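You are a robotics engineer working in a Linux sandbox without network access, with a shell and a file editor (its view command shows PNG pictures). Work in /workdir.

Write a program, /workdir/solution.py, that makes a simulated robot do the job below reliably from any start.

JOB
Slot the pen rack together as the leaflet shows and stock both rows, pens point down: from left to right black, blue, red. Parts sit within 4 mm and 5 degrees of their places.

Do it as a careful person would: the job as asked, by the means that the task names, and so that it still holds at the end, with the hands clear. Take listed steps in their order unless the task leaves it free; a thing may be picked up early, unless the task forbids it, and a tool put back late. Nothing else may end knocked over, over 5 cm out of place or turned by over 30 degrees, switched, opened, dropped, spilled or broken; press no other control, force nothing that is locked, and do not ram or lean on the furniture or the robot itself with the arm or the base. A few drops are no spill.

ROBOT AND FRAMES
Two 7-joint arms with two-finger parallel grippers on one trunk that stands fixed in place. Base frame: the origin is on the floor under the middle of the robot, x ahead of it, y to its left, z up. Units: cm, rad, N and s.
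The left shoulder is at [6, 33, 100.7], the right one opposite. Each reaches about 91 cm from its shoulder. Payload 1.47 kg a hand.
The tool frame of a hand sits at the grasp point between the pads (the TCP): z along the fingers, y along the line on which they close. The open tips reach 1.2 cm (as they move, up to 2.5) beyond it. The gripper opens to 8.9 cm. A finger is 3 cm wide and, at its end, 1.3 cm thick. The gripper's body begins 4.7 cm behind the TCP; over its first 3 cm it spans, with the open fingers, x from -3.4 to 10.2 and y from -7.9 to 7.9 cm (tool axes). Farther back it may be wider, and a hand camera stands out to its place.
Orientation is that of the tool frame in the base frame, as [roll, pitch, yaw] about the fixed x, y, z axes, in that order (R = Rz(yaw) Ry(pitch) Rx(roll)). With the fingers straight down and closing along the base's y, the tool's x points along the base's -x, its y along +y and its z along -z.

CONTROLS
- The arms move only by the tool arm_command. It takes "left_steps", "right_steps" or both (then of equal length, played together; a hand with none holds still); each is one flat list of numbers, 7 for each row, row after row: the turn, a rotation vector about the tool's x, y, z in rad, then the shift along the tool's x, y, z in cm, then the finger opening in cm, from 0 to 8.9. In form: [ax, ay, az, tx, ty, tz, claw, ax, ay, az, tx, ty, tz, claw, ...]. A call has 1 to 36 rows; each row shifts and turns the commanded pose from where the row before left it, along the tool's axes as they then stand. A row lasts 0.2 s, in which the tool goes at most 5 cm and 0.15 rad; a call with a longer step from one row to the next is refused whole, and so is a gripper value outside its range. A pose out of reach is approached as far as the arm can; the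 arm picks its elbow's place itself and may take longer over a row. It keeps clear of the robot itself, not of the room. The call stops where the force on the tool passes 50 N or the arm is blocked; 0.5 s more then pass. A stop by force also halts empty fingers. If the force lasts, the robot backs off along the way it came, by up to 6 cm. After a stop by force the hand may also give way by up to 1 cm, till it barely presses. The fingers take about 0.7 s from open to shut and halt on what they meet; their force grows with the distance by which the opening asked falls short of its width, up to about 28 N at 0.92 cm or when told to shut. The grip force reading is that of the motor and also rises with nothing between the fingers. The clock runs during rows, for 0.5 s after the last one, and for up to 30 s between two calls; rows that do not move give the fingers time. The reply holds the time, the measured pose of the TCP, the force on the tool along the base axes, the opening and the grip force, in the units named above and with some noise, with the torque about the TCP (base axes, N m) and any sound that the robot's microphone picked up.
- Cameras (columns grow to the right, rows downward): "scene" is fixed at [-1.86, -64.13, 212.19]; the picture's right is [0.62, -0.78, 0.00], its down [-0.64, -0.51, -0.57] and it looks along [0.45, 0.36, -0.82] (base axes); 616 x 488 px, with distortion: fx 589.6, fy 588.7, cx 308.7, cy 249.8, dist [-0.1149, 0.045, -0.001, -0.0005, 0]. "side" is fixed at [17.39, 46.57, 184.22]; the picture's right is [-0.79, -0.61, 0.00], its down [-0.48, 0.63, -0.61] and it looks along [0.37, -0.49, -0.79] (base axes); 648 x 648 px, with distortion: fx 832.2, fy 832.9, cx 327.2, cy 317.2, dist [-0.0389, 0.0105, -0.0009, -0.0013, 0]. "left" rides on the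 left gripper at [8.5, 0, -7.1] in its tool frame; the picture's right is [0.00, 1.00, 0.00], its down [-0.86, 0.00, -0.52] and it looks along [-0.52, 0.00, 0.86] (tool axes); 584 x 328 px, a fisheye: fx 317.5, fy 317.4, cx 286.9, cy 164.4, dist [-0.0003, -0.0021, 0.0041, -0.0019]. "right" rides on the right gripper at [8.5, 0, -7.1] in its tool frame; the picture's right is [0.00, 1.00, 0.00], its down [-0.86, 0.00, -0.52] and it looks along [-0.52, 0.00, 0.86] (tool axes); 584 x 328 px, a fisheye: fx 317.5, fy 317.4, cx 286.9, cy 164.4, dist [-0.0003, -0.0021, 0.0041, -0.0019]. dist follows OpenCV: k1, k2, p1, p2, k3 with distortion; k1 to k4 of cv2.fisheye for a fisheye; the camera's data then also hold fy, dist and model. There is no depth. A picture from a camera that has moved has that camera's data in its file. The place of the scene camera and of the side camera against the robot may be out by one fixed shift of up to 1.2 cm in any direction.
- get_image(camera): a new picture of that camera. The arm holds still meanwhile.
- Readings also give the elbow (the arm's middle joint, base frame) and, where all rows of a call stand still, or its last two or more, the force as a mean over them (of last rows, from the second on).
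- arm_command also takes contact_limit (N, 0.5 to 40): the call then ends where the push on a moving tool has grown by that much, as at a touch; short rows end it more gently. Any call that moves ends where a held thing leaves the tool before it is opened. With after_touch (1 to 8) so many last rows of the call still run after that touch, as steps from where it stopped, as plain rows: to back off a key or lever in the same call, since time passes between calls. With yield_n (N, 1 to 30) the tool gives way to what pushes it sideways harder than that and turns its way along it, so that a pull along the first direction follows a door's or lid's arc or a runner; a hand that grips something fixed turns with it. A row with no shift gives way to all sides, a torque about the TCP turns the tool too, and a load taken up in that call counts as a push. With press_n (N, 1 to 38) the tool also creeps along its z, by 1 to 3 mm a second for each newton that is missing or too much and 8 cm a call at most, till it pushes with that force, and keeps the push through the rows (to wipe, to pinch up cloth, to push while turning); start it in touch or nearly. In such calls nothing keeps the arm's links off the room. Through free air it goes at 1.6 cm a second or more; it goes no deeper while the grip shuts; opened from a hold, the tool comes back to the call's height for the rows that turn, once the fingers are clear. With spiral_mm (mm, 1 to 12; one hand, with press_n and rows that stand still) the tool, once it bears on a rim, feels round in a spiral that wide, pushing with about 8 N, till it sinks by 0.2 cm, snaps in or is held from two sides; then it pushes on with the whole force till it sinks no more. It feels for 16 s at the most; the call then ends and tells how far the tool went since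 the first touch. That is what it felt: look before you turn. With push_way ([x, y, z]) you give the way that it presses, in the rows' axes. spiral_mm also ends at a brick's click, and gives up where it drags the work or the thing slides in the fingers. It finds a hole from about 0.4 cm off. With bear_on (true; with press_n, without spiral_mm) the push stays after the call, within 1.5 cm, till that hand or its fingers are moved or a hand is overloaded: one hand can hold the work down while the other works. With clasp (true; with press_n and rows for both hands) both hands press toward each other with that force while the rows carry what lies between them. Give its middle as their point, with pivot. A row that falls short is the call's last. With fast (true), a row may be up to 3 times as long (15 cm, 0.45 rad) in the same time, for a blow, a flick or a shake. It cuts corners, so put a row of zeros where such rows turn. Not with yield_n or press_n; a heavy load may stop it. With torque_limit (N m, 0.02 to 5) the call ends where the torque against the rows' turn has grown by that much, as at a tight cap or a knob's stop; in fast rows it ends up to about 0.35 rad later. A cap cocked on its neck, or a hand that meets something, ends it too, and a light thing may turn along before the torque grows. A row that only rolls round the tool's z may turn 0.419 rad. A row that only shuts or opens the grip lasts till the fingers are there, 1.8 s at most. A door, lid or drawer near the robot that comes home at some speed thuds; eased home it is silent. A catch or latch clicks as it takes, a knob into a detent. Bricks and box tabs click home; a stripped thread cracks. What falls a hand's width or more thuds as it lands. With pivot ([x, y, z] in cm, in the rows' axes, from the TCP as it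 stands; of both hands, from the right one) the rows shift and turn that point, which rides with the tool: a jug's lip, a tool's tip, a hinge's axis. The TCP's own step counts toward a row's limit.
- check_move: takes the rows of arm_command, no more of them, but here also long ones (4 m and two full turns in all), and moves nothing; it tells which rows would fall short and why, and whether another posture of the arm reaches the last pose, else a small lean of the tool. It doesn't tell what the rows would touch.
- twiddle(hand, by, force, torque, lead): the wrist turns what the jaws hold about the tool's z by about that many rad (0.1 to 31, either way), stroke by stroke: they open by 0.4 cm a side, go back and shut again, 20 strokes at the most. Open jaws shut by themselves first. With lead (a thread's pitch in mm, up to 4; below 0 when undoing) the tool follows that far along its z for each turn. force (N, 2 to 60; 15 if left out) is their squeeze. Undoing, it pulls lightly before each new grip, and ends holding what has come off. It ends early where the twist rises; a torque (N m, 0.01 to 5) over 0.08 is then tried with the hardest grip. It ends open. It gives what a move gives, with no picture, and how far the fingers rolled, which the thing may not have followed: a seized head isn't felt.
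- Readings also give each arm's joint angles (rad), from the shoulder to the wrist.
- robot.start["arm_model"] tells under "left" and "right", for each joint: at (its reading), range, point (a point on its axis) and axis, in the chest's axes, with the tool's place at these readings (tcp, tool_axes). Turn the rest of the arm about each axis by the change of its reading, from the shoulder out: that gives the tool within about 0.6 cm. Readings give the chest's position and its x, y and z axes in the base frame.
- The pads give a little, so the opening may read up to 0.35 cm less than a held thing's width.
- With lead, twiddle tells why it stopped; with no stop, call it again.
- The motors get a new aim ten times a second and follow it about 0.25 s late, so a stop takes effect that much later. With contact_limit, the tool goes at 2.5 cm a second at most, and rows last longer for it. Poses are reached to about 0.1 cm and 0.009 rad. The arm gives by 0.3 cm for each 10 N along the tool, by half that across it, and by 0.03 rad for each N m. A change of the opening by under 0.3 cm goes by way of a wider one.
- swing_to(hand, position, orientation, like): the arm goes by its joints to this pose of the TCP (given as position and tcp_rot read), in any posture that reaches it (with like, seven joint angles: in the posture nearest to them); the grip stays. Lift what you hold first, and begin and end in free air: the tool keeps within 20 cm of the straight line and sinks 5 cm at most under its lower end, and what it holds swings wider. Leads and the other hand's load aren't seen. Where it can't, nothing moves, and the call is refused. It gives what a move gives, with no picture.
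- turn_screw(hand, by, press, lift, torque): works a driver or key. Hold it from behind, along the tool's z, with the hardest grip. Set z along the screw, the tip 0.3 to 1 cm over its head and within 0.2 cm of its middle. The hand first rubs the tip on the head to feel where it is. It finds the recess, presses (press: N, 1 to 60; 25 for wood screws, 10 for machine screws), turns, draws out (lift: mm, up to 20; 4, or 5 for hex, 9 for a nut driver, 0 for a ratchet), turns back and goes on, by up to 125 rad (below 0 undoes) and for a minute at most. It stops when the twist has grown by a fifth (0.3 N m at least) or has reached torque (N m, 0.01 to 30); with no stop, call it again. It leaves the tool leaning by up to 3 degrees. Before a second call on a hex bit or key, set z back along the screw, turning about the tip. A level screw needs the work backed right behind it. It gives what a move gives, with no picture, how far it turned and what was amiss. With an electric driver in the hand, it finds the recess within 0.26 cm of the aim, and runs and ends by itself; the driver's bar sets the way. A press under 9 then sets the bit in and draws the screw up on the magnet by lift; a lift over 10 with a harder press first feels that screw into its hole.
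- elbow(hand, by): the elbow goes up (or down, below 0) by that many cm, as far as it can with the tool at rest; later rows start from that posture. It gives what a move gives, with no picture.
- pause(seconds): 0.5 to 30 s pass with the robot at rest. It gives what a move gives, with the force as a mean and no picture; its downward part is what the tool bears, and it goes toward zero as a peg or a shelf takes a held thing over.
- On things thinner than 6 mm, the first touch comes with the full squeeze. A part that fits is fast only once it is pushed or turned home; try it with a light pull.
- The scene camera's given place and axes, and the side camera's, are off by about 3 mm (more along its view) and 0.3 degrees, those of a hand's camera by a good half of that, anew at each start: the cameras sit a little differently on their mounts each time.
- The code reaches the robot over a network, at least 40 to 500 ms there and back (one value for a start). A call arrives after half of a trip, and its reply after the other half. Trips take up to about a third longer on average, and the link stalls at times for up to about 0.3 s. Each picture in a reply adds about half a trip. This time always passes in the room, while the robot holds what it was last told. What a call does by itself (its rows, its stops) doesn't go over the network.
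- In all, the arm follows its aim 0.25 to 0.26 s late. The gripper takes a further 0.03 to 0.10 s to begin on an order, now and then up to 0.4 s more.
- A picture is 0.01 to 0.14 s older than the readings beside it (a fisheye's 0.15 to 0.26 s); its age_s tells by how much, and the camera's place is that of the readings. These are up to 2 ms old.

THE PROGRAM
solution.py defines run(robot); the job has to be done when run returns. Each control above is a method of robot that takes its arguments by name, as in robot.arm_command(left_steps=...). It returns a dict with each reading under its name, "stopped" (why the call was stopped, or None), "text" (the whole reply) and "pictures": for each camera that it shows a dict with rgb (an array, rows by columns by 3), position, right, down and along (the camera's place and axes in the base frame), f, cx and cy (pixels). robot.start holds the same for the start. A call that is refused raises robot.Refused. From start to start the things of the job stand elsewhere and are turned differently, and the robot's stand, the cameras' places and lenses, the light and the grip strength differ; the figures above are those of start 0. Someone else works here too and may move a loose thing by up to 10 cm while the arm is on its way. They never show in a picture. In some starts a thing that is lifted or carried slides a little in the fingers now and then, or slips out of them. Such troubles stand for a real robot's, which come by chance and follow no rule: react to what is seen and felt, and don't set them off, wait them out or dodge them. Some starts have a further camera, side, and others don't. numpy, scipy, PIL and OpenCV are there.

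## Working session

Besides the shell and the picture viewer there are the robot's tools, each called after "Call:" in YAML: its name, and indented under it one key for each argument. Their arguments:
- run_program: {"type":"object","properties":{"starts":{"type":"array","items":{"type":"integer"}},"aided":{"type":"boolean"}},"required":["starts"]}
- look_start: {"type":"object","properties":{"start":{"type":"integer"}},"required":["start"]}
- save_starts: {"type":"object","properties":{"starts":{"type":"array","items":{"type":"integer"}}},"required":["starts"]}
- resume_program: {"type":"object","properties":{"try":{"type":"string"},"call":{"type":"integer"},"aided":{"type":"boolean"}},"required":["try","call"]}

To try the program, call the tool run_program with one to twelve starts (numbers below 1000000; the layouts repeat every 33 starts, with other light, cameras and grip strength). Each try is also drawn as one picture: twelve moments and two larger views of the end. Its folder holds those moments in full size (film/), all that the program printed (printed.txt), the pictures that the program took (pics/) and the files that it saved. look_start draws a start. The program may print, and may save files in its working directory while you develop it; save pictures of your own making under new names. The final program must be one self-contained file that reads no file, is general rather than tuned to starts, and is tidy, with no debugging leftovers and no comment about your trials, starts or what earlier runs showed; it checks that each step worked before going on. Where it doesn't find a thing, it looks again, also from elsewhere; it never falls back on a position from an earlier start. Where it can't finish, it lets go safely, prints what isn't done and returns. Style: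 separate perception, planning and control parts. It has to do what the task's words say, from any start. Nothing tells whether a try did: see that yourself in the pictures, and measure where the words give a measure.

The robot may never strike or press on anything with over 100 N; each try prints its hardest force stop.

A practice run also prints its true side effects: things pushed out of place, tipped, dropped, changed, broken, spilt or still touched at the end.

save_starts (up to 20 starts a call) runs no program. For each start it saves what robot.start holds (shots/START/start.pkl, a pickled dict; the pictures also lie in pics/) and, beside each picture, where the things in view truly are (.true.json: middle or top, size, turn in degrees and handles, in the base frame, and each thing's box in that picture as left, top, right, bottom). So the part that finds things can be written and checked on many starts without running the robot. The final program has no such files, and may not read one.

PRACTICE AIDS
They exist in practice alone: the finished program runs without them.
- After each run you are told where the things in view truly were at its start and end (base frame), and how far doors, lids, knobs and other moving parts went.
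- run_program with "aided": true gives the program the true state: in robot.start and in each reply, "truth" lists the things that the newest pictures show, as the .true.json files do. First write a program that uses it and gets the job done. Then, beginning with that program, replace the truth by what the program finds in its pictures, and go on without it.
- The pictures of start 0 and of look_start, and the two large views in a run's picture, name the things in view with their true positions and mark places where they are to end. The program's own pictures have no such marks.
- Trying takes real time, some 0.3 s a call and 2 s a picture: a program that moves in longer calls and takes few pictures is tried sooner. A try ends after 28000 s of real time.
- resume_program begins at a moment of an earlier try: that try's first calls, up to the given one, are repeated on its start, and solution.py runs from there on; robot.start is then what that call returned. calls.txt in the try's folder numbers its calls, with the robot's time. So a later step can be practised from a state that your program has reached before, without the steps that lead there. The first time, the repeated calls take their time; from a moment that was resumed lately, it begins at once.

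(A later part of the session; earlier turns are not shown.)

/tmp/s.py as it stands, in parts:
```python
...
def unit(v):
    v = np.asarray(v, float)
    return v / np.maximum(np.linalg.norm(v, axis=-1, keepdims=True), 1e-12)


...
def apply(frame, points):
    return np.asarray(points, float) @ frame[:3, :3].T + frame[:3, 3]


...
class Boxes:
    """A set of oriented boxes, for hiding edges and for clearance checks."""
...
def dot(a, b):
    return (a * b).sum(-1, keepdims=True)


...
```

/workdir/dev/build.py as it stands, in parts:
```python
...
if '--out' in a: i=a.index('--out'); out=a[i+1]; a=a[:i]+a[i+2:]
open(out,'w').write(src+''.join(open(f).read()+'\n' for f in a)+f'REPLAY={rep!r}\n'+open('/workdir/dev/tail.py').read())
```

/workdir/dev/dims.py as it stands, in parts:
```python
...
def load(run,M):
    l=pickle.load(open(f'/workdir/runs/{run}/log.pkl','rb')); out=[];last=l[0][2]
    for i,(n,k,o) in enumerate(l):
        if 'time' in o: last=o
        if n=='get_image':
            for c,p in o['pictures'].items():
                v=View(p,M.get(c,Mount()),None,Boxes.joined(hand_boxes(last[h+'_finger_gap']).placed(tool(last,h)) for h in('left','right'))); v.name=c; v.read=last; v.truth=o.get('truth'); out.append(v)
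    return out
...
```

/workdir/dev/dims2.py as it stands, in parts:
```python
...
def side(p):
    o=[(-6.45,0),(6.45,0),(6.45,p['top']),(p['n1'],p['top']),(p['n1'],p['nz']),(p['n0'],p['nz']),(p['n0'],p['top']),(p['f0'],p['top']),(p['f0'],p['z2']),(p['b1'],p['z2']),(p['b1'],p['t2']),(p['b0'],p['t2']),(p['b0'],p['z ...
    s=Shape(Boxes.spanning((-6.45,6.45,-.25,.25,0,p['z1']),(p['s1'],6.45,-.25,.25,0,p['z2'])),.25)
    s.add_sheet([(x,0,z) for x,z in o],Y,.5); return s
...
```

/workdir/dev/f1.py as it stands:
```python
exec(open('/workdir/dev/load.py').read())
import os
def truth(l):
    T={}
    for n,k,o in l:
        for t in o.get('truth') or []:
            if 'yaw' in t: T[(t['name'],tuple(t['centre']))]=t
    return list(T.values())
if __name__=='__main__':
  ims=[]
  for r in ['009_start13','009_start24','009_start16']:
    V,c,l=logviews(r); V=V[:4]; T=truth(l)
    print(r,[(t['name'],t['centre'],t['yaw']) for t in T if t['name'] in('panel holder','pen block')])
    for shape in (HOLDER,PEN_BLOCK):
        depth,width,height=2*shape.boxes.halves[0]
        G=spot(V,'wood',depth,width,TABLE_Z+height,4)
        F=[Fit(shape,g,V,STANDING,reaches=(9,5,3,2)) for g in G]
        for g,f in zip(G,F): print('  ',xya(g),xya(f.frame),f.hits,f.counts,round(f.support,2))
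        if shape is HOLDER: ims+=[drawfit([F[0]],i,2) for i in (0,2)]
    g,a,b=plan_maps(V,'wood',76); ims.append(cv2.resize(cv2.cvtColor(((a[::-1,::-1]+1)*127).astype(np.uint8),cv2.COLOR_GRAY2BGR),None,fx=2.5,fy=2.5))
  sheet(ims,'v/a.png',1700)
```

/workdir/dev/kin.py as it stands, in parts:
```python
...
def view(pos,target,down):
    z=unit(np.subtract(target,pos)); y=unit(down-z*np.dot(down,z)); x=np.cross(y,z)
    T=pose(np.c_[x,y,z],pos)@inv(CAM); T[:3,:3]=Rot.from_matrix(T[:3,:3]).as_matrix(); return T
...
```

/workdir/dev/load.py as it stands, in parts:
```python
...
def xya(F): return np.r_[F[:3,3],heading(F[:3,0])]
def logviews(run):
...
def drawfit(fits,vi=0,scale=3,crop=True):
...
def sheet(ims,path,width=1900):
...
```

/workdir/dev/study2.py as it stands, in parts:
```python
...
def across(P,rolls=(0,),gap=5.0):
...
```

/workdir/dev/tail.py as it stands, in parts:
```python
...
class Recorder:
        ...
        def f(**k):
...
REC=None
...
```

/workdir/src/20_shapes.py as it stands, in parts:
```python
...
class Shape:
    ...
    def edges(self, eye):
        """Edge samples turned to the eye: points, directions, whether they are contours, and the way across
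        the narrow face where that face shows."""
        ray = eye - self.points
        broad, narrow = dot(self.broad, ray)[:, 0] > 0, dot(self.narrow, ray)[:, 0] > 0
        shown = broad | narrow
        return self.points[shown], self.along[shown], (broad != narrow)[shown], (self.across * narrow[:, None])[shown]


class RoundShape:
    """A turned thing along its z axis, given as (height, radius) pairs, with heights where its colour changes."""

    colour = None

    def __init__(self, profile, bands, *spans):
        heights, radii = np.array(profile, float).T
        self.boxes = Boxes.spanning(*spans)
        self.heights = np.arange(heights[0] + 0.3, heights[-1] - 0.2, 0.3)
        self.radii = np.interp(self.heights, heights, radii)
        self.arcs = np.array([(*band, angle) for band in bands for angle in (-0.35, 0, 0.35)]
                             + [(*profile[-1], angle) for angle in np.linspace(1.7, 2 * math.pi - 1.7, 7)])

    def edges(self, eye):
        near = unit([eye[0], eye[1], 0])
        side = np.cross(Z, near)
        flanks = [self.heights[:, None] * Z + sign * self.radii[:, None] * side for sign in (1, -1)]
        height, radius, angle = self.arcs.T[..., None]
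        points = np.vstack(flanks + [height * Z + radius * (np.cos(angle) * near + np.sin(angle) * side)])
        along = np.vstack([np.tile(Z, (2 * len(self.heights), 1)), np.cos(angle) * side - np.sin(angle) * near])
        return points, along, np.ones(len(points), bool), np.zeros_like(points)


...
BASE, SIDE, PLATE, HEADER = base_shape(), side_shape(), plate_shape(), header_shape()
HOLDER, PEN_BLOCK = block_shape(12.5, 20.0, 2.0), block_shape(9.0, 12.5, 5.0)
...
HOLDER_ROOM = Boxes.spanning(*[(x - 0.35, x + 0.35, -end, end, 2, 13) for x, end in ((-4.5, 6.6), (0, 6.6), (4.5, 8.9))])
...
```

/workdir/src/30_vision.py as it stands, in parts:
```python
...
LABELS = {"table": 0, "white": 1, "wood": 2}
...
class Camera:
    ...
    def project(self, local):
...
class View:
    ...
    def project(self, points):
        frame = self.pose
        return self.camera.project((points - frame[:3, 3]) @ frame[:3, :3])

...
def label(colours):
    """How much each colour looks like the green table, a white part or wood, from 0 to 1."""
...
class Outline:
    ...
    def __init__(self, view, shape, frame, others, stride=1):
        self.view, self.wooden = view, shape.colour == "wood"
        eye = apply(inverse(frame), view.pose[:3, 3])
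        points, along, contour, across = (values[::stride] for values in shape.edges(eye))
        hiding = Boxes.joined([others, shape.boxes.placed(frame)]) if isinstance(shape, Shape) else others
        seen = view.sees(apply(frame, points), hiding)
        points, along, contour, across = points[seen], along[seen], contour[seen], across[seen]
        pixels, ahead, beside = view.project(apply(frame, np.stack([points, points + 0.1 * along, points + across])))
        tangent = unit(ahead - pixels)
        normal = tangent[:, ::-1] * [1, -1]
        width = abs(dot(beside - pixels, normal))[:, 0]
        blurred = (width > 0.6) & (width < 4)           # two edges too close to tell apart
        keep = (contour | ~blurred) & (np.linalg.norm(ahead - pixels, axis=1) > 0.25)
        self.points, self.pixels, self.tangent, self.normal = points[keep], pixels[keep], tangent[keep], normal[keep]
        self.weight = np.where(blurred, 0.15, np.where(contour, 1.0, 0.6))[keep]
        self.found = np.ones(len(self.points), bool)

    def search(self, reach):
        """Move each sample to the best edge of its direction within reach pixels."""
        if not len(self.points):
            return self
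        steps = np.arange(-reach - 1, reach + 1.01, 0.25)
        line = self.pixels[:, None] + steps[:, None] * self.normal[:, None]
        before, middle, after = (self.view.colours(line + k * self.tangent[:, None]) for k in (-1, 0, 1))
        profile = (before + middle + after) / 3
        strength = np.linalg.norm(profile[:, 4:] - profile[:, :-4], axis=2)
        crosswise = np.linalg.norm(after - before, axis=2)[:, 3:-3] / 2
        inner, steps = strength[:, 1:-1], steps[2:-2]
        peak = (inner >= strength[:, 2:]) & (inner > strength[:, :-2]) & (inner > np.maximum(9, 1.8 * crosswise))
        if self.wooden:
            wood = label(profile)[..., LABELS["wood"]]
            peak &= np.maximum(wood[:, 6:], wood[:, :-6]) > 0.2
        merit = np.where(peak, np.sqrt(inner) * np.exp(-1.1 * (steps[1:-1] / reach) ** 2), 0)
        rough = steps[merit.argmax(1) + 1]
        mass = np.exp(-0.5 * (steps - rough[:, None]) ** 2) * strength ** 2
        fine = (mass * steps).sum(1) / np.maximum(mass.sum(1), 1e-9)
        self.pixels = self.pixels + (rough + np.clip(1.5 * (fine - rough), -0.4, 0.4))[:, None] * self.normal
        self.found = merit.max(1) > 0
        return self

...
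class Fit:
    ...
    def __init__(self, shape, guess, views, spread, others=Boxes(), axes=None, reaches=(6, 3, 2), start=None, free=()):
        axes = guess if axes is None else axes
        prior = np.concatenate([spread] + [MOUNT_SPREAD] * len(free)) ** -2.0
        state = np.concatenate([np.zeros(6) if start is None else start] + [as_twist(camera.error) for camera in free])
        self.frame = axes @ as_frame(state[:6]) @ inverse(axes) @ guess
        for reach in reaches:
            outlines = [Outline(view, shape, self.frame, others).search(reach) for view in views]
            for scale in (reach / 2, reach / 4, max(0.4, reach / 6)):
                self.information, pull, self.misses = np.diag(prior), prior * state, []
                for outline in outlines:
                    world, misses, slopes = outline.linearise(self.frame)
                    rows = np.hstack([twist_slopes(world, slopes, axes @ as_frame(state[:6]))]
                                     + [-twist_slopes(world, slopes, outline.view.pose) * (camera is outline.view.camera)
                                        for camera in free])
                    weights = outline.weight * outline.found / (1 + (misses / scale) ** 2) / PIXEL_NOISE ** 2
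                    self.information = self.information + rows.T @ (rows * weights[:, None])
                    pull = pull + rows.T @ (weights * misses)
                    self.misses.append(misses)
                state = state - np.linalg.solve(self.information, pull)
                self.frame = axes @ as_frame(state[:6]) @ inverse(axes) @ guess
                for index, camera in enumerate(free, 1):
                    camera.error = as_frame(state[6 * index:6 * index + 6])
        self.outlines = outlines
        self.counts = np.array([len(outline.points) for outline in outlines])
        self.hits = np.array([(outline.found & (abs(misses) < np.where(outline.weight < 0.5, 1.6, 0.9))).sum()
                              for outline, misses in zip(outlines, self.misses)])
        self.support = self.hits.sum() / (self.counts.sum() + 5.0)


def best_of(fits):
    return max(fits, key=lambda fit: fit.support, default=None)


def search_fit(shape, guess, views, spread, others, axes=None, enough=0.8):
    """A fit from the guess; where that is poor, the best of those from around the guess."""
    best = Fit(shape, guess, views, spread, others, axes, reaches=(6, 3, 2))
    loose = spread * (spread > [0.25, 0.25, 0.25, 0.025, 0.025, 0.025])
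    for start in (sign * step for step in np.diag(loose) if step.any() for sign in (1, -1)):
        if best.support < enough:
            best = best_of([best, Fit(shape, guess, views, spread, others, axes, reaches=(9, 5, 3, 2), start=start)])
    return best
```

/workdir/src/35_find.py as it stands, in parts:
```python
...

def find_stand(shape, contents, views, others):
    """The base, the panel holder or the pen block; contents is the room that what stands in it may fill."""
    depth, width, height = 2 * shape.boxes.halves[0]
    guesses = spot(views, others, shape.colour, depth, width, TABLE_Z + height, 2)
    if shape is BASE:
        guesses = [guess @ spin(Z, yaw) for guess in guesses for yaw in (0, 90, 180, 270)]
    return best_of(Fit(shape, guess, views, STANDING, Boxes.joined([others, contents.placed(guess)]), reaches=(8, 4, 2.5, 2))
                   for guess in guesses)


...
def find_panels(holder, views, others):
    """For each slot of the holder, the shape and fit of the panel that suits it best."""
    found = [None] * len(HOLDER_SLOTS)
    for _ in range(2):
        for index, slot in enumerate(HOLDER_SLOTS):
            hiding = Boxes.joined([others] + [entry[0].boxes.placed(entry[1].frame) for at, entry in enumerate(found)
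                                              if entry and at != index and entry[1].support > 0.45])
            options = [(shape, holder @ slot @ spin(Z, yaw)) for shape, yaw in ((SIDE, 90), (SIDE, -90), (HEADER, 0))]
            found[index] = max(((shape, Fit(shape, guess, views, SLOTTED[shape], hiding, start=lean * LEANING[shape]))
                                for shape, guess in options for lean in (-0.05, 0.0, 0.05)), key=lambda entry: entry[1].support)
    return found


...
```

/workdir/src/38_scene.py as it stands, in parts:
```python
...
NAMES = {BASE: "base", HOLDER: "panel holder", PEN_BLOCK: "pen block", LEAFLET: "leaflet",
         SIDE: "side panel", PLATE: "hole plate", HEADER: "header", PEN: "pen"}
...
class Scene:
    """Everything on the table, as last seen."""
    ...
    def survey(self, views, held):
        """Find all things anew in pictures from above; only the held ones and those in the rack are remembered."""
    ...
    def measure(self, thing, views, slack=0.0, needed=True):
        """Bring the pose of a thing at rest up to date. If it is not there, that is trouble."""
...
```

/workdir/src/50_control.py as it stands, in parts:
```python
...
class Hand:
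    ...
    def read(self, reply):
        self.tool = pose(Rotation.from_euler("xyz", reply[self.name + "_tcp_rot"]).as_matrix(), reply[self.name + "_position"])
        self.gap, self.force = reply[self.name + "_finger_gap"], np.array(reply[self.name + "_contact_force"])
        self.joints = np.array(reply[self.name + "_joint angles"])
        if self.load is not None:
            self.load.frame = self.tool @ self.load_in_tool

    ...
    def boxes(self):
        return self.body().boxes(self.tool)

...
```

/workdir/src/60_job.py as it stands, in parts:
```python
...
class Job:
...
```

```bash
cd /workdir; for s in 13 1 2; do echo "## $s"; grep -v "^  " runs/012_start$s/notes.txt | grep -v " pen \| slot " | cut -c1-230; done
```

```text
## 13
[5 15s] l travel 1 [ 62.97  18.99 108.   179.91 -25.1    0.11] q [ 0.2   0.04  0.08  1.81 -0.16  0.86  0.36]
[7 17s] l travel 1 [  68.16   31.1   108.14 -179.68  -48.07  -25.1 ] q [ 0.04  0.04 -0.07  1.99  0.81  0.47 -1.07]
[9 18s] r travel 1 [ 63.   -18.98 108.03 179.68 -24.98   0.11] q [ 0.38  0.05 -0.11  1.81 -0.15  0.87  0.35]
[11 20s] r travel 1 [ 67.73 -30.81 108.13 179.51 -48.3   25.32] q [ 0.24  0.02 -0.26  2.    0.82  0.46 -1.08]
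[12 20s] stand base (array([60.98, -2.94, 74.02, -0.07, -0.02,  0.04]), array([258, 308, 225, 215]), array([288, 329, 232, 233]), np.float64(0.93))
[12 20s] stand panel holder (array([ 60.87,  23.01,  73.95,  -0.06,  -0.02, -14.43]), array([64, 23, 38, 41]), array([101,  58,  56,  55]), np.float64(0.6))
[12 20s] plate [76.06 -6.89 75.5   0.01 -0.05  2.46] [187 193 203 189] [190 200 203 189] 0.98
[12 20s] plate [82.26 -6.63 75.5  -0.02  0.02  2.46] [139 139 156 141] [142 142 156 142] 0.98
[13 39s] r travel 1 [  50.05  -32.03  108.04 -179.98   -0.11   -0.17] q [ 0.18 -0.13 -0.14  1.86 -0.02  1.41  0.04]
[14 42s] l travel 1 [ 62.01   1.63  91.12 155.62   6.99   8.08] q [0.33 0.55 0.07 1.52 0.47 1.   0.31]
[16 47s] l travel 1 [  61.72   -3.82   92.7  -166.5    -6.13 -130.  ] q [ 0.27  0.58  0.36  1.47 -0.08  0.9  -1.66]
[18 53s] l travel 2 [  55.15   -4.1    93.04 -154.3   -59.42   -8.71] q [ 1.15  0.44 -0.25  1.88 -1.29  0.98  1.91]
[20 56s] l travel 1 [ 50.09  32.36 108.12 179.79  -0.11  -0.11] q [ 0.84 -0.18 -0.75  1.85 -0.12  1.42  0.12]
[21 60s] r travel 1 [  65.77   -7.72   90.88  176.7    17.13 -110.18] q [ 0.41  0.56 -0.11  1.49  0.4   0.99  2.02]
[23 67s] r travel 2 [ 61.5    2.94  90.97 177.67  -2.81  89.09] q [ 0.32  0.7   0.38  1.27 -0.25  1.15 -0.85]
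[25 72s] r travel 2 [ 49.22   6.69  92.32 130.81 -59.19  20.8 ] q [ 1.14  0.59 -0.02  1.71 -1.22  1.44  1.87]
[26 72s] calib [60.96 -2.98 74.02  0.11 -0.11 -0.16] [280 287 243 278 337 321] [313 324 260 300 368 366] [array([-0.04,  0.14, -0.03, -0.13,  0.07,  0.03]), array([ 0.09, -0.05, -0.25, -0.36, -0.3 ,  0.25])]
[27 74s] l travel 1 [  62.94   19.06  107.95 -179.98  -24.87   -0.23] q [ 0.89  0.06 -0.63  1.82 -0.1   0.86  0.31]
[29 76s] l travel 1 [  68.07   30.89  107.96 -179.91  -48.13  -25.5 ] q [ 0.72  0.05 -0.75  1.98  0.87  0.49 -1.11]
[31 79s] r travel 1 [  62.62  -19.25  108.23 -179.91  -25.21    0.11] q [ 0.53  0.03 -0.26  1.83 -0.14  0.86  0.34]
[33 81s] r travel 1 [ 67.93 -31.43 108.03 179.68 -47.9   25.1 ] q [ 0.38  0.03 -0.41  1.99  0.83  0.48 -1.09]
[34 81s] stand base (array([60.96, -2.89, 74.11,  0.11,  0.07, -0.22]), array([263, 306, 224, 224]), array([287, 334, 235, 243]), np.float64(0.92))
[34 81s] stand panel holder (array([ 60.56,  23.13,  74.02,  -0.06,   0.02, -12.56]), array([42, 23, 24, 29]), array([101,  57,  57,  56]), np.float64(0.43))
Traceback (most recent call last):
<run_path>.Trouble: the panel holder is not to be seen
[34 81s] cpu 21
## 1
[5 16s] l travel 1 [  62.99   18.99  108.02 -179.68  -25.1    -0.17] q [ 0.42  0.05 -0.15  1.81 -0.15  0.87  0.35]
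[7 19s] l travel 1 [  67.77   30.92  108.19 -179.79  -48.01  -25.1 ] q [ 0.27  0.02 -0.29  2.    0.81  0.47 -1.07]
[9 21s] r travel 1 [ 62.96 -19.03 107.97 179.97 -25.21   0.11] q [ 0.15  0.04  0.13  1.82 -0.16  0.86  0.36]
[11 23s] r travel 1 [ 67.93 -31.05 108.03 179.91 -48.3   24.92] q [-0.    0.03 -0.02  2.    0.82  0.46 -1.08]
[12 23s] stand base (array([60.98,  1.96, 74.  , -0.  ,  0.01,  0.16]), array([222, 227, 225, 304]), array([235, 239, 256, 331]), np.float64(0.92))
[12 23s] stand panel holder (array([61.15, 26.51, 74.  , -0.01,  0.03,  3.29]), array([34, 23, 46, 52]), array([96, 58, 95, 79]), np.float64(0.47))
[12 23s] plate [79.1  -3.47 75.44 -0.    0.   -3.94] [141 141 141 187] [142 142 142 189] 0.98
[12 23s] plate [72.91 -3.05 75.47  0.   -0.03 -3.94] [196 197 200 196] [197 200 200 200] 0.98
[13 43s] r travel 1 [ 50.08 -32.15 108.04 179.97  -0.23  -0.17] q [-0.05 -0.13  0.07  1.86  0.01  1.41  0.02]
[14 46s] l travel 1 [ 61.57   6.62  91.18 155.39   6.7    7.96] q [ 0.42  0.48 -0.15  1.62  0.59  1.04  0.16]
[16 52s] l travel 1 [  61.61    1.11   92.7  -166.5    -5.9  -130.  ] q [ 0.35  0.46  0.16  1.61  0.1   0.87 -1.83]
[18 60s] l travel 2 [ 61.4    8.01  91.12 176.99  -2.92  88.92] q [ 0.88  0.55 -0.55  1.54  0.24  1.1   1.84]
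[20 64s] l travel 1 [ 49.99  32.14 107.79 179.91  -0.11  -0.29] q [ 0.75 -0.17 -0.67  1.87 -0.11  1.41  0.1 ]
[21 68s] r travel 1 [ 58.54   2.21  91.18 159.28  -3.21 101.41] q [ 0.29  0.4   0.36  1.83 -0.4   0.61 -0.87]
[23 76s] r travel 2 [  65.94   -2.99   91.08  176.87   16.56 -109.89] q [ 0.46  0.62 -0.1   1.39  0.37  1.01  2.12]
[25 80s] r travel 2 [  71.64  -10.44   91.65 -131.09   44.52  -25.38] q [-0.15  0.95  0.33  1.1   0.85  1.31  0.55]
[26 80s] calib [60.95  2.   73.99  0.05 -0.05  0.06] [287 303 340 301 267 308] [305 326 367 342 313 339] [array([-0.02,  0.25, -0.3 , -0.02, -0.01,  0.05]), array([-0.11,  0.06, -0.08,  0.15,  0.18, -0.13])]
[27 83s] l travel 1 [  63.09   18.59  108.15 -179.91  -25.1    -0.29] q [ 0.81  0.06 -0.54  1.8  -0.11  0.87  0.33]
[29 86s] l travel 1 [ 67.67  31.02 108.12 179.91 -48.41 -25.1 ] q [ 0.65  0.02 -0.67  2.    0.85  0.48 -1.1 ]
[31 90s] r travel 1 [  62.78  -18.98  108.18 -179.79  -25.1     0.11] q [ 0.14  0.04  0.14  1.82 -0.16  0.86  0.35]
[33 93s] r travel 1 [ 67.97 -31.07 108.24 179.79 -48.13  25.1 ] q [-0.01  0.03 -0.01  1.99  0.81  0.47 -1.07]
[34 93s] stand base (array([60.99,  2.02, 73.98, -0.04, -0.02,  0.05]), array([209, 219, 230, 305]), array([228, 234, 256, 330]), np.float64(0.91))
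[34 93s] stand panel holder (array([61.15, 26.56, 74.  ,  0.02,  0.03,  3.39]), array([40, 24, 45, 49]), array([94, 57, 96, 80]), np.float64(0.48))
[34 93s] plate [72.93 -3.03 75.47  0.01 -0.02 -4.04] [199 199 200 199] [199 200 200 200] 0.99
[34 93s] plate [79.13 -3.46 75.45 -0.   -0.   -4.06] [142 140 141 187] [142 142 142 189] 0.98
[34 93s] later [72.93 -3.03 75.47  0.01 -0.02 -4.04] 0.72
[34 93s] later [79.13 -3.46 75.45 -0.   -0.   -4.06] 1.39
[34 93s] pick side panel left 1.36 [  1.2   0.    8.3 180.    0.    0. ] 0.5
[35 114s] r travel 1 [ 50.04 -32.   107.86 179.79  -0.29  -0.11] q [-0.05 -0.13  0.07  1.87  0.01  1.4   0.02]
[36 119s] l travel 2 [ 64.02  25.35  92.09 159.57  -9.51  79.3 ] q [ 0.79  0.27 -0.65  2.05  0.01  0.52  1.53]
[37 119s] measure panel holder [61.67 26.63 73.97  0.05 -0.01  0.33] d [ 0.52  0.04 -0.03  0.03 -0.05 -3.06] [46] [66] 0.65
[37 119s] measure side panel [66.89 26.39 74.56 -0.18  0.02 89.51] d [-0.45 -0.42  0.01 -2.18  0.03  2.26] [31] [129] 0.23
Traceback (most recent call last):
<run_path>.Trouble: the side panel is not where it was
[37 119s] cpu 37
## 2
[5 15s] l travel 1 [  63.     18.97  107.99 -179.91  -24.81    0.  ] q [ 0.44  0.05 -0.16  1.81 -0.14  0.87  0.35]
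[7 18s] l travel 1 [  67.98   31.04  108.09 -179.97  -48.3   -24.81] q [ 0.28  0.03 -0.3   1.99  0.83  0.47 -1.08]
[9 19s] r travel 1 [  63.04  -19.    107.99 -179.85  -24.81   -0.11] q [ 0.16  0.05  0.12  1.81 -0.16  0.87  0.36]
[11 21s] r travel 1 [ 68.04 -31.01 107.99 179.51 -48.24  25.27] q [ 0.01  0.03 -0.02  1.99  0.81  0.46 -1.08]
[12 21s] stand base (array([60.81,  2.15, 74.14,  0.02,  0.05, -0.13]), array([214, 199, 222, 313]), array([228, 215, 254, 332]), np.float64(0.92))
[12 21s] stand panel holder (array([69.95, 23.76, 74.06, -0.02,  0.02, -2.35]), array([88, 77, 85, 98]), array([ 90,  88,  98, 123]), np.float64(0.86))
[12 21s] plate [74.35 -0.75 75.51 -0.01 -0.02 -6.24] [189 188 200 199] [189 189 200 200] 0.99
[12 21s] plate [80.52 -1.42 75.49  0.    0.01 -6.25] [142 141 142 189] [142 142 142 189] 0.99
[13 42s] r travel 1 [ 50.01 -32.01 108.15 179.97  -0.23  -0.29] q [-0.04 -0.13  0.06  1.86  0.01  1.41  0.02]
[14 46s] l travel 1 [ 62.16   8.1   91.05 160.49  12.61  36.21] q [ 0.47  0.44 -0.19  1.69  0.57  0.94  0.64]
[16 51s] l travel 1 [  66.73    3.99   91.58  178.76  -19.31 -105.71] q [ 0.24  0.79  0.17  1.09  0.23  1.27 -1.56]
[18 56s] l travel 2 [  55.05    0.83   93.18 -154.7   -59.07   -7.91] q [ 1.14  0.33 -0.3   2.03 -1.35  0.93  1.95]
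[20 60s] l travel 1 [  50.03   32.01  108.09 -179.98    0.      0.11] q [ 0.95 -0.2  -0.83  1.85 -0.15  1.43  0.15]
[21 62s] r travel 1 [  62.24   -3.46   91.01 -159.22    9.97  -39.19] q [0.22 0.45 0.21 1.71 0.33 0.76 0.91]
[23 68s] r travel 1 [ 58.06   2.53  91.21 159.28  -3.27 101.59] q [ 0.22  0.4   0.44  1.84 -0.45  0.62 -0.84]
[25 71s] r travel 1 [  59.32   -8.16   93.84 -173.09  -43.09  127.31] q [-0.2   0.95  0.76  1.03  0.09  1.67 -1.86]
[26 71s] calib [60.91  2.03 74.01  0.17  0.06 -0.08] [357 294 266 335 320 257] [368 301 284 376 342 261] [array([-0.08,  0.08,  0.32,  0.09,  0.06, -0.06]), array([ 0.11, -0.05, -0.04, -0.09,  0.03,  0.04])]
[27 73s] l travel 1 [ 62.91  18.97 107.97 179.91 -24.87  -0.17] q [ 0.99  0.06 -0.73  1.82 -0.09  0.86  0.3 ]
[29 76s] l travel 1 [  67.96   30.97  107.98 -179.68  -47.78  -25.1 ] q [ 0.81  0.05 -0.84  1.99  0.85  0.49 -1.1 ]
[31 80s] r travel 1 [ 63.01 -18.98 108.01 179.97 -24.81   0.  ] q [-0.29  0.06  0.59  1.81 -0.2   0.88  0.38]
[33 83s] r travel 1 [  68.07  -31.03  107.92 -179.91  -47.9    24.81] q [-0.44  0.04  0.43  1.99  0.79  0.46 -1.05]
[34 83s] stand base (array([60.93,  2.1 , 74.1 , -0.01,  0.06, -0.01]), array([226, 228, 238, 320]), array([233, 234, 267, 335]), np.float64(0.94))
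[34 83s] stand panel holder (array([70.05, 23.68, 74.03, -0.02, -0.  , -2.22]), array([90, 78, 79, 95]), array([ 90,  89,  91, 122]), np.float64(0.86))
[34 83s] plate [74.46 -0.81 75.45  0.03 -0.01 -6.17] [182 186 200 192] [182 189 200 200] 0.98
[34 83s] plate [80.64 -1.47 75.44  0.02  0.03 -6.19] [142 139 142 181] [142 142 142 189] 0.97
[34 83s] later [74.46 -0.81 75.45  0.03 -0.01 -6.17] 0.97
[34 83s] later [80.64 -1.47 75.44  0.02  0.03 -6.19] 1.55
[34 83s] pick side panel left 1.29 [  1.2   0.    8.3 180.    0.  180. ] 0.5
[35 103s] r travel 1 [ 50.02 -32.11 108.03 179.91  -0.11  -0.17] q [-0.55 -0.15  0.53  1.86  0.08  1.41 -0.04]
[36 106s] l travel 1 [  67.94   26.44   93.04 -173.15   15.99  -28.48] q [ 0.55  0.95 -0.81  0.91  0.39  1.66 -0.57]
[37 106s] measure panel holder [69.98 23.66 74.01  0.    0.01 -2.44] d [-0.06 -0.03 -0.02  0.02  0.01 -0.22] [26] [28] 0.79
[37 106s] measure side panel [65.41 23.9  74.61  0.67  0.16 88.15] d [-0.2  -0.1  -0.01 -0.57  0.13 -0.35] [91] [133] 0.66
[38 109s] l travel 1 [ 65.49  25.17  87.88 179.39  -0.11 -91.9 ] q [ 0.61  0.61 -0.62  1.57  0.39  1.1  -1.71]
[39 109s] measure panel holder [71.33 23.63 73.98 -0.05  0.06 -1.73] d [ 1.29 -0.01 -0.04 -0.03  0.06  0.48] [20 42] [30 47] 0.76
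[39 109s] measure side panel [66.08 23.89 74.65 -0.4   0.03 87.35] d [ 0.07  0.62  0.06 -1.13 -0.17 -1.28] [50 66] [141 138] 0.41
Traceback (most recent call last):
<run_path>.Trouble: the side panel is not where it was
[39 109s] cpu 38
```

```bash
cd /workdir && cat > dev/replay.py <<'E'
"""replay.py RUN [CALL]: run the current src on a logged try; FITS collects (call, name, fit) of every measure."""
exec(open('/workdir/dev/load.py').read())
import os
FITS=[]; JOB=[]
def replay(runname,upto=10**6,quiet=False):
    global REPLAY,FITS
    REPLAY=(f'/workdir/runs/{runname}/log.pkl',upto); G=globals()
    if '_run' not in G:
        exec(open('/workdir/dev/tail.py').read(),G)
        sf,fs,ji=G['search_fit'],G['find_stand'],Job.__init__
        def keep(f):
            def g(shape,*a,**k):
                r=f(shape,*a,**k); FITS.append((len(REC.log)-1,NAMES[shape],r)); return r
            return g
        G['search_fit'],G['find_stand']=keep(sf),keep(fs)
        def init(s,r): JOB.append(s); ji(s,r)
        Job.__init__=init
    FITS.clear(); G['NOTES']=open(os.devnull,'w') if quiet else None
    G['run'](None,REPLAY)
def show(call,names=None,scale=2,crop=True):
    F=[f for c,n,f in FITS if c==call and (names is None or n in names) and f is not None]
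    return [drawfit([f for f in F if f.outlines[i].view is F[0].outlines[i].view],i,scale,crop) for i in range(len(F[0].outlines))]
if __name__=='__main__': replay(sys.argv[1],*map(int,sys.argv[2:3]))
E
cat > dev/g3.py <<'E'
__name__='x'
exec(open('/workdir/dev/replay.py').read())
replay('012_start2',quiet=True); ims=show(39,crop=False,scale=1.6)
replay('012_start1',quiet=True); ims+=show(34,['panel holder'],3)+show(37,crop=False,scale=1.6)
sheet(ims,'v/a.png')
E
python3 dev/g3.py | tail -3; grep slot runs/012_start1/notes.txt
```

```text
    raise Trouble(f"the {thing.name} is not where it was")
x.Trouble: the side panel is not where it was

[12 23s] slot side panel [56.94 26.64 74.59  1.08  0.03 90.58] [68  4 29  7] [84 10 35  9] 0.76
[12 23s] slot side panel [ 60.86  26.16  74.6   -4.12   0.02 -86.96] [21 25 35 16] [49 53 43 19] 0.57
[12 23s] slot side panel [ 66.04  26.83  74.58  -0.36  -0.06 -88.33] [30 49 25 30] [54 80 31 34] 0.66
[34 93s] slot side panel [57.02 26.73 74.6   0.78  0.03 90.23] [64  2 29  7] [70  5 36  9] 0.82
[34 93s] slot side panel [ 60.89  26.36  74.6   -4.24   0.02 -86.97] [26 20 41 17] [50 50 47 19] 0.61
[34 93s] slot side panel [65.95 27.04 74.59  2.04  0.06 90.31] [65 45 14 49] [98 52 32 61] 0.7
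```

View /workdir/v/a.png

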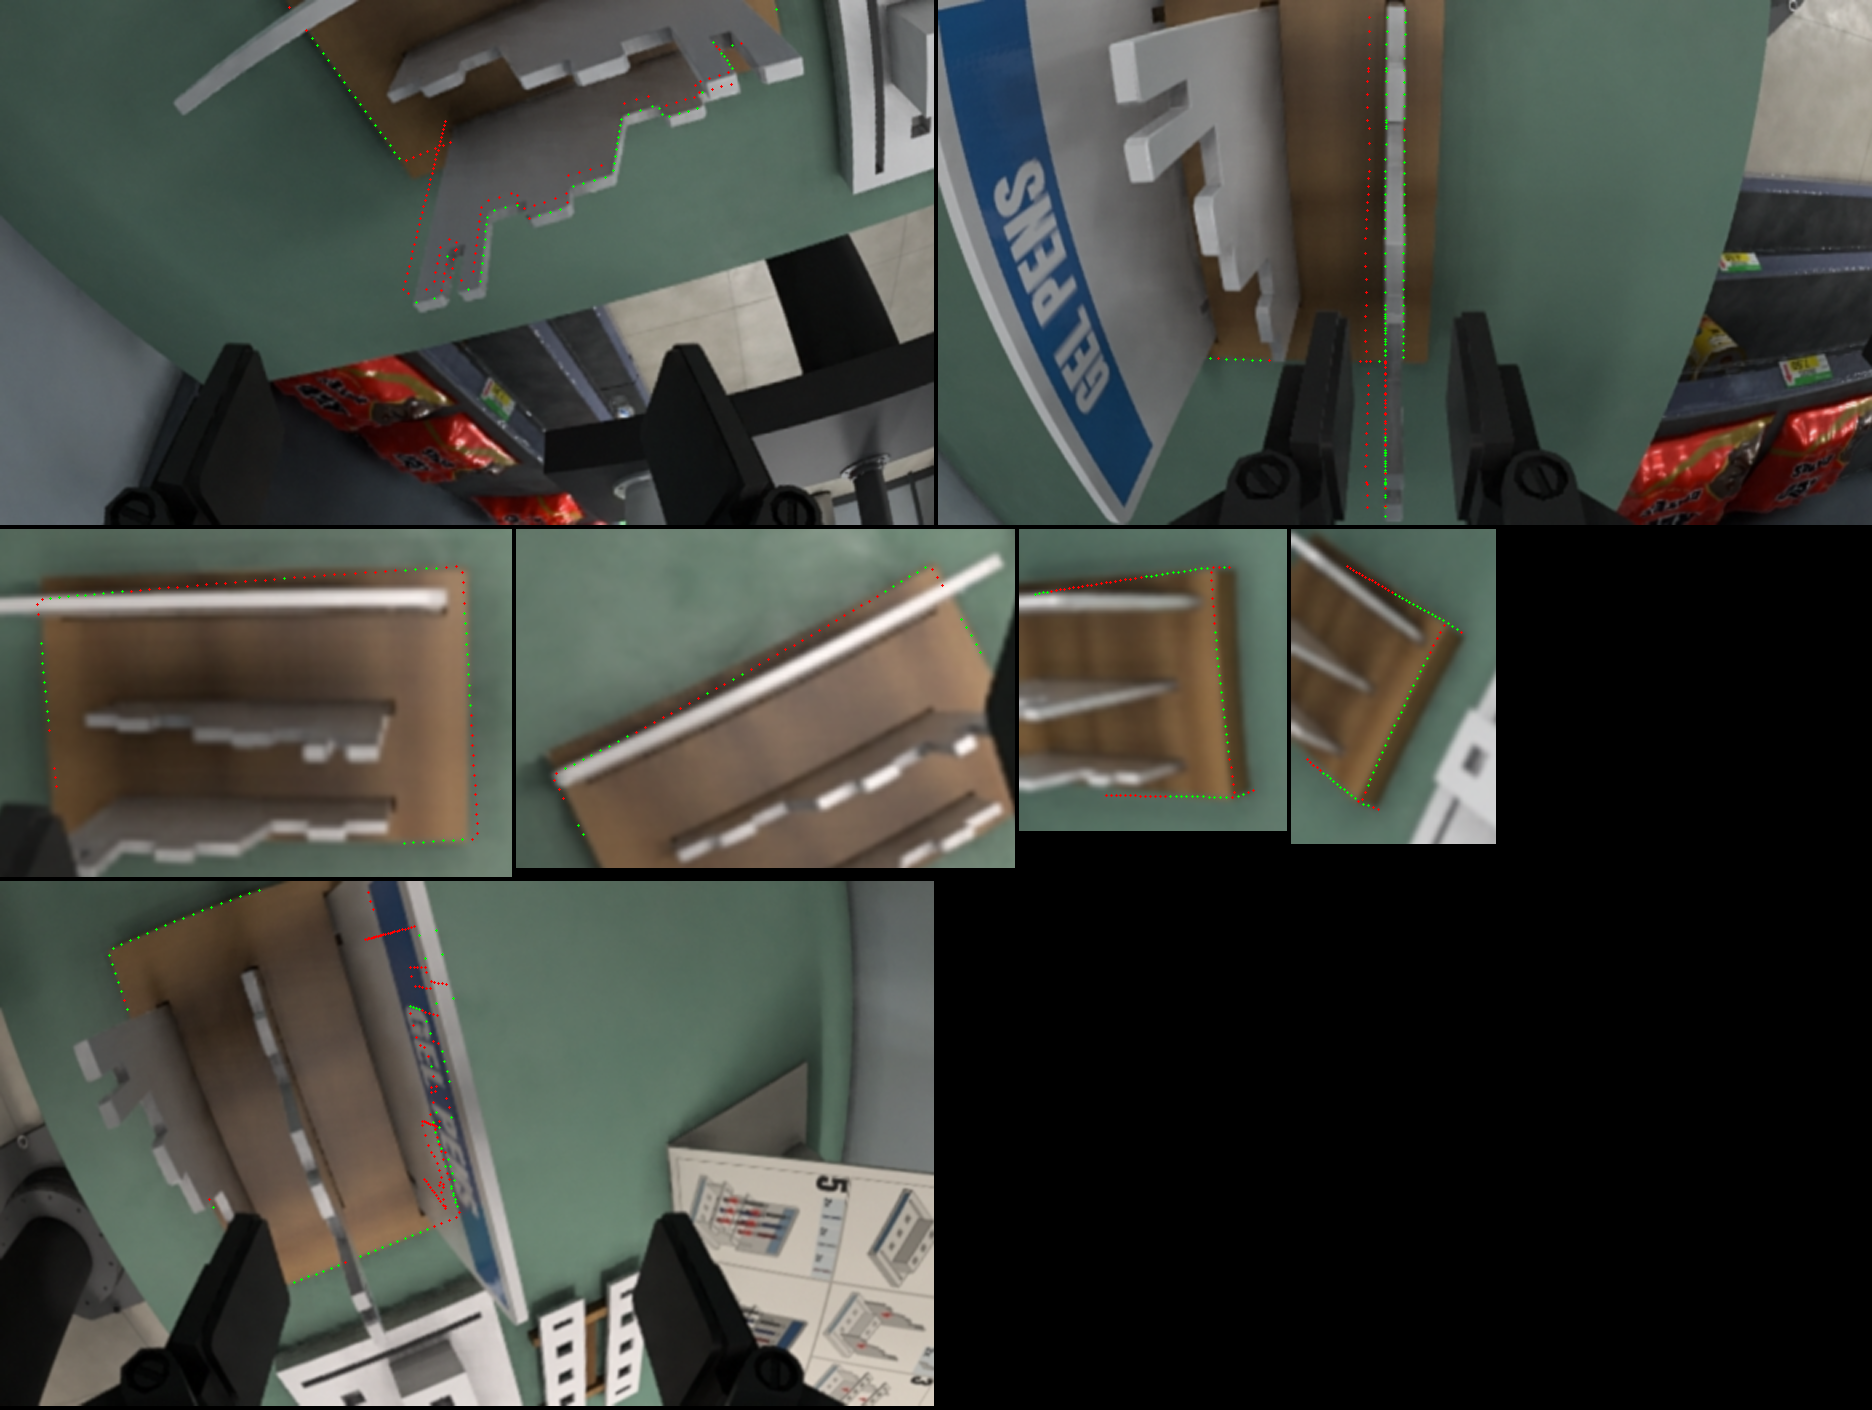

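```bash
cd /workdir && python3 - <<'E'
p='src/20_shapes.py'; s=open(p).read()
s=s.replace('''        """Edge samples turned to the eye: points, directions, whether they are contours, and the way across
        the narrow face where that face shows."""''','''        """Edge samples turned to the eye: points, directions, ways inward, whether they are contours,
        and the way across the narrow face where that face shows."""''')
s=s.replace('''        return self.points[shown], self.along[shown], (broad != narrow)[shown], (self.across * narrow[:, None])[shown]''',
'''        return [values[shown] for values in (self.points, self.along, -self.broad - self.narrow, broad != narrow,
                                             self.across * narrow[:, None])]''')
s=s.replace("        return points, along, np.ones(len(points), bool), np.zeros_like(points)","        return points, along, points * [-1, -1, 0], np.ones(len(points), bool), np.zeros_like(points)")
s=s.replace('''    colour = None

    def __init__(self, profile''','''    colour = "any"

    def __init__(self, profile''')
open(p,'w').write(s)
p='src/30_vision.py'; s=open(p).read()
s=s.replace('''        self.view, self.wooden = view, shape.colour == "wood"''','''        self.view, self.colour = view, shape.colour''')
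s=s.replace("points, along, contour, across = (values[::stride]","points, along, inward, contour, across = (values[::stride]")
s=s.replace('''        points, along, contour, across = points[seen], along[seen], contour[seen], across[seen]
        pixels, ahead, beside = view.project(apply(frame, np.stack([points, points + 0.1 * along, points + across])))
        tangent = unit(ahead - pixels)
        normal = tangent[:, ::-1] * [1, -1]
''','''        points, along, inward, contour, across = (values[seen] for values in (points, along, inward, contour, across))
        pixels, ahead, within, beside = view.project(apply(frame, points + np.stack([0 * along, 0.1 * along, 0.1 * inward, across])))
        tangent = unit(ahead - pixels)
        normal = tangent[:, ::-1] * [1, -1]
        normal *= np.where(dot(within - pixels, normal) > 0, -1, 1)      # out of the thing
''')
s=s.replace('''        self.found = np.ones(len(self.points), bool)
''','''        self.contour, self.found = contour[keep], np.ones(len(self.points), bool)

    def plausible(self, profile):
        """Along each sample's line of colours: where an edge would have the thing on its inner side."""
        table, white, wood = np.moveaxis(label(profile), -1, 0)
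        own = {"white": white, "wood": wood, "any": 1 - table}[self.colour]
        inner, outer, contour = own[:, :-10], own[:, 10:], self.contour[:, None]
        if self.colour == "wood":
            return np.where(contour, inner - outer, np.minimum(inner, outer)) > 0.2
        return np.where(contour, outer - inner, 0.0) < 0.4
''')
s=s.replace("steps = np.arange(-reach - 1, reach + 1.01, 0.25)","steps = np.arange(-reach - 1.5, reach + 1.51, 0.25)")
s=s.replace('''        strength = np.linalg.norm(profile[:, 4:] - profile[:, :-4], axis=2)
        crosswise = np.linalg.norm(after - before, axis=2)[:, 3:-3] / 2
        inner, steps = strength[:, 1:-1], steps[2:-2]
''','''        strength = np.linalg.norm(profile[:, 6:-2] - profile[:, 2:-6], axis=2)
        crosswise = np.linalg.norm(after - before, axis=2)[:, 5:-5] / 2
        inner, steps = strength[:, 1:-1], steps[4:-4]
''')
s=s.replace('''        if self.wooden:
            wood = label(profile)[..., LABELS["wood"]]
            peak &= np.maximum(wood[:, 6:], wood[:, :-6]) > 0.2
        merit = np.where(peak,''','''        merit = np.where(peak & self.plausible(profile),''')
s=s.replace('''        self.support = self.hits.sum() / (self.counts.sum() + 5.0)
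''','''        self.support = self.hits.sum() / (self.counts.sum() + 5.0)
        self.evidence = self.hits.sum() - 0.45 * self.counts.sum()
''')
s=s.replace("key=lambda fit: fit.support, default=None","key=lambda fit: fit.evidence, default=None")
open(p,'w').write(s)
p='src/35_find.py'; s=open(p).read()
s=s.replace("key=lambda entry: entry[1].support)","key=lambda entry: entry[1].evidence)")
open(p,'w').write(s)
E
cat > dev/f2.py <<'E'
__name__='x'
exec(open('/workdir/dev/f1.py').read())
runs=sys.argv[1:] or sorted(os.path.basename(p) for p in glob.glob('runs/009*')+glob.glob('runs/012*'))
DEBUG=len(runs)<3
SUP={}
_n=note
def note(*a):
    _n(*a)
    if a[0]=='stand': SUP.setdefault('s',[]).append(a[2][-1])
    if a[0] in('slot','pen'): SUP.setdefault(a[0],[]).append(a[-1])
def one(r):
    SUP.clear()
    V,c,l=logviews(r); V=V[:4]; T=truth(l); t=time.process_time()
    try: S=Scene(); S.survey(V,[])
    except Exception as e: return f'{r} FAIL {e!r}'
    s=f'{r} cpu {time.process_time()-t:.0f}'
    names={'base':'pen rack base','header':'header panel','pen':'click pen'}
    for th in S.things:
        if th.name=='leaflet': continue
        mid={'side panel':6.2,'header':6.25,'pen':7.1,'base':2.7,'panel holder':1,'pen block':2.5}.get(th.name,0)
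        p=apply(th.frame,(0,0,mid)); C=[t for t in T if t['name']==names.get(th.name,th.name)]
        d=min([np.linalg.norm(p-t['centre']) for t in C],default=-1)
        s+=f" {(th.colour or th.name.split()[-1])[:3]} {d*100:.0f}"
    return s+' | '+' '.join(str((np.array(v)*100).astype(int)) for v in SUP.values())
import multiprocessing as mp, __main__
one.__module__='__main__'
with mp.get_context('fork').Pool(2) as P:
    for s in P.imap(one,runs): print(s)
E
OMP_NUM_THREADS=1 python3 dev/f2.py
```

```text
009_start0 cpu 18 bas 12 hol 11 pan 10 pan 27 hea 9 blo 10 red 9 bla 13 blu 28 blu 28 red 12 bla 6 pla 9 pla 11 | [96 79 81] [90 71 92] [55 52 76 65 66 68]
009_start10 cpu 18 bas 7 hol 7 pan 3 pan 41 hea 10 blo 7 red 22 bla 22 blu 15 blu 15 red 24 bla 30 pla 8 pla 10 | [93 69 73] [95 88 77] [65 56 78 75 55 82]
009_start11 cpu 18 bas 8 hol 5 pan 7 pan 31 hea 9 blo 10 red 16 bla 12 blu 27 blu 24 bla 27 bla 19 pla 17 pla 21 | [96 47 73] [84 61 96] [74 51 79 73 62 76]
009_start13 cpu 17 bas 6 hol 8 pan 10 pan 15 hea 3 blo 7 red 23 bla 18 blu 14 blu 13 red 26 pen 20 pla 12 pla 9 | [92 57 69] [85 77 96] [67 46 71 69 51 69]
009_start16 cpu 18 bas 16 hol 11 pan 6 pan 10 hea 11 blo 15 red 12 bla 31 blu 30 blu 19 red 11 bla 22 pla 14 pla 16 | [94 83 70] [84 86 86] [66 70 71 71 62 70]
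009_start2 cpu 18 bas 22 hol 18 pan 41 pan 19 hea 14 blo 13 red 20 bla 30 blu 30 blu 46 red 13 bla 30 pla 18 pla 11 | [92 87 74] [87 88 80] [64 56 68 75 57 67]
009_start20 cpu 18 bas 24 hol 8 pan 19 pan 19 hea 24 blo 12 red 23 bla 26 blu 42 blu 24 red 32 bla 34 pla 19 pla 15 | [94 72 82] [71 72 95] [63 40 76 73 52 65]
009_start24 cpu 18 bas 10 hol 17 pan 17 pan 26 hea 23 blo 10 red 27 bla 14 blu 6 blu 15 red 24 bla 25 pla 18 pla 16 | [94 71 63] [91 72 81] [67 50 72 73 51 69]
009_start29 cpu 17 bas 5 hol 9 pan 8 pan 6 hea 15 blo 6 red 28 bla 12 blu 11 blu 14 red 18 bla 22 pla 15 pla 14 | [95 60 78] [89 80 84] [70 62 71 78 62 71]
009_start31 cpu 17 bas 2 hol 5 pan 8 pan 24 hea 8 blo 9 red 16 bla 15 blu 17 blu 15 red 15 bla 4 pla 12 pla 10 | [89 48 56] [88 81 86] [60 61 79 59 52 66]
009_start4 cpu 18 bas 26 hol 14 pan 16 pan 25 hea 16 blo 23 red 29 bla 25 blu 35 blu 33 red 30 bla 40 pla 31 pla 28 | [94 48 72] [94 92 86] [71 61 63 72 53 70]
009_start6 cpu 18 bas 16 hol 17 pan 23 pan 27 hea 22 blo 12 red 14 bla 31 blu 17 blu 21 red 24 bla 42 pla 21 pla 23 | [93 56 82] [86 83 93] [67 60 67 76 51 61]
012_start1 cpu 17 bas 4 hol 10 pan 9 pan 17 hea 10 blo 7 red 14 bla 10 blu 8 blu 14 red 40 bla 20 pla 5 pla 9 | [92 68 63] [73 74 96] [66 63 68 72 51 66]
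012_start13 cpu 17 bas 7 hol 5 pan 6 pan 8 hea 9 blo 8 red 23 bla 25 blu 15 blu 13 red 37 pen 19 pla 16 pla 13 | [92 56 54] [86 74 94] [68 55 69 69 51 74]
012_start2 cpu 17 bas 28 hol 23 pan 64 pan 21 hea 20 blo 26 red 24 bla 39 blu 34 blu 42 red 18 bla 33 pla 24 pla 14 | [92 87 77] [75 87 81] [61 54 63 76 68 65]
```

```bash
cd /workdir && cat > dev/g2.py <<'E'
__name__='x'
exec(open('/workdir/dev/f1.py').read())
ims=[]
for r in ['009_start11','009_start31','009_start4']:
    V,c,l=logviews(r); V=V[:4]; T=truth(l)
    print([t for t in T if t['name']=='panel holder'][0])
    S=Scene(); S.find_stand(BASE,Boxes(),V)
    f=find_stand(HOLDER,HOLDER_ROOM,V,S.boxes()); print(xya(f.frame),f.hits,f.counts)
    ims+=[drawfit([f],i,3) for i in range(4)]
sheet(ims,'v/a.png',1900)
E
python3 dev/g2.py
```

```text
{'name': 'panel holder', 'centre': [67.2, 19.3, 75.0], 'size': [20.0, 12.5, 2.0], 'yaw': -77.0, 'tilt': 0, 'foot_top_z': [74.0, 76.0]}
[67.22 19.34 73.98 12.95] [49 52 24 44] [ 96 104 100  56]
{'name': 'panel holder', 'centre': [71.6, 28.5, 75.0], 'size': [20.0, 12.5, 2.0], 'yaw': -117.0, 'tilt': 0, 'foot_top_z': [74.0, 76.0]}
[ 71.59  28.47  73.95 -26.67] [29 24 66 27] [100  51  93  56]
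{'name': 'panel holder', 'centre': [64.8, 30.0, 75.0], 'size': [20.0, 12.5, 2.0], 'yaw': -71.0, 'tilt': 0, 'foot_top_z': [74.0, 76.0]}
[64.83 29.89 74.09 19.17] [25 36 31 34] [92 44 79 44]
```

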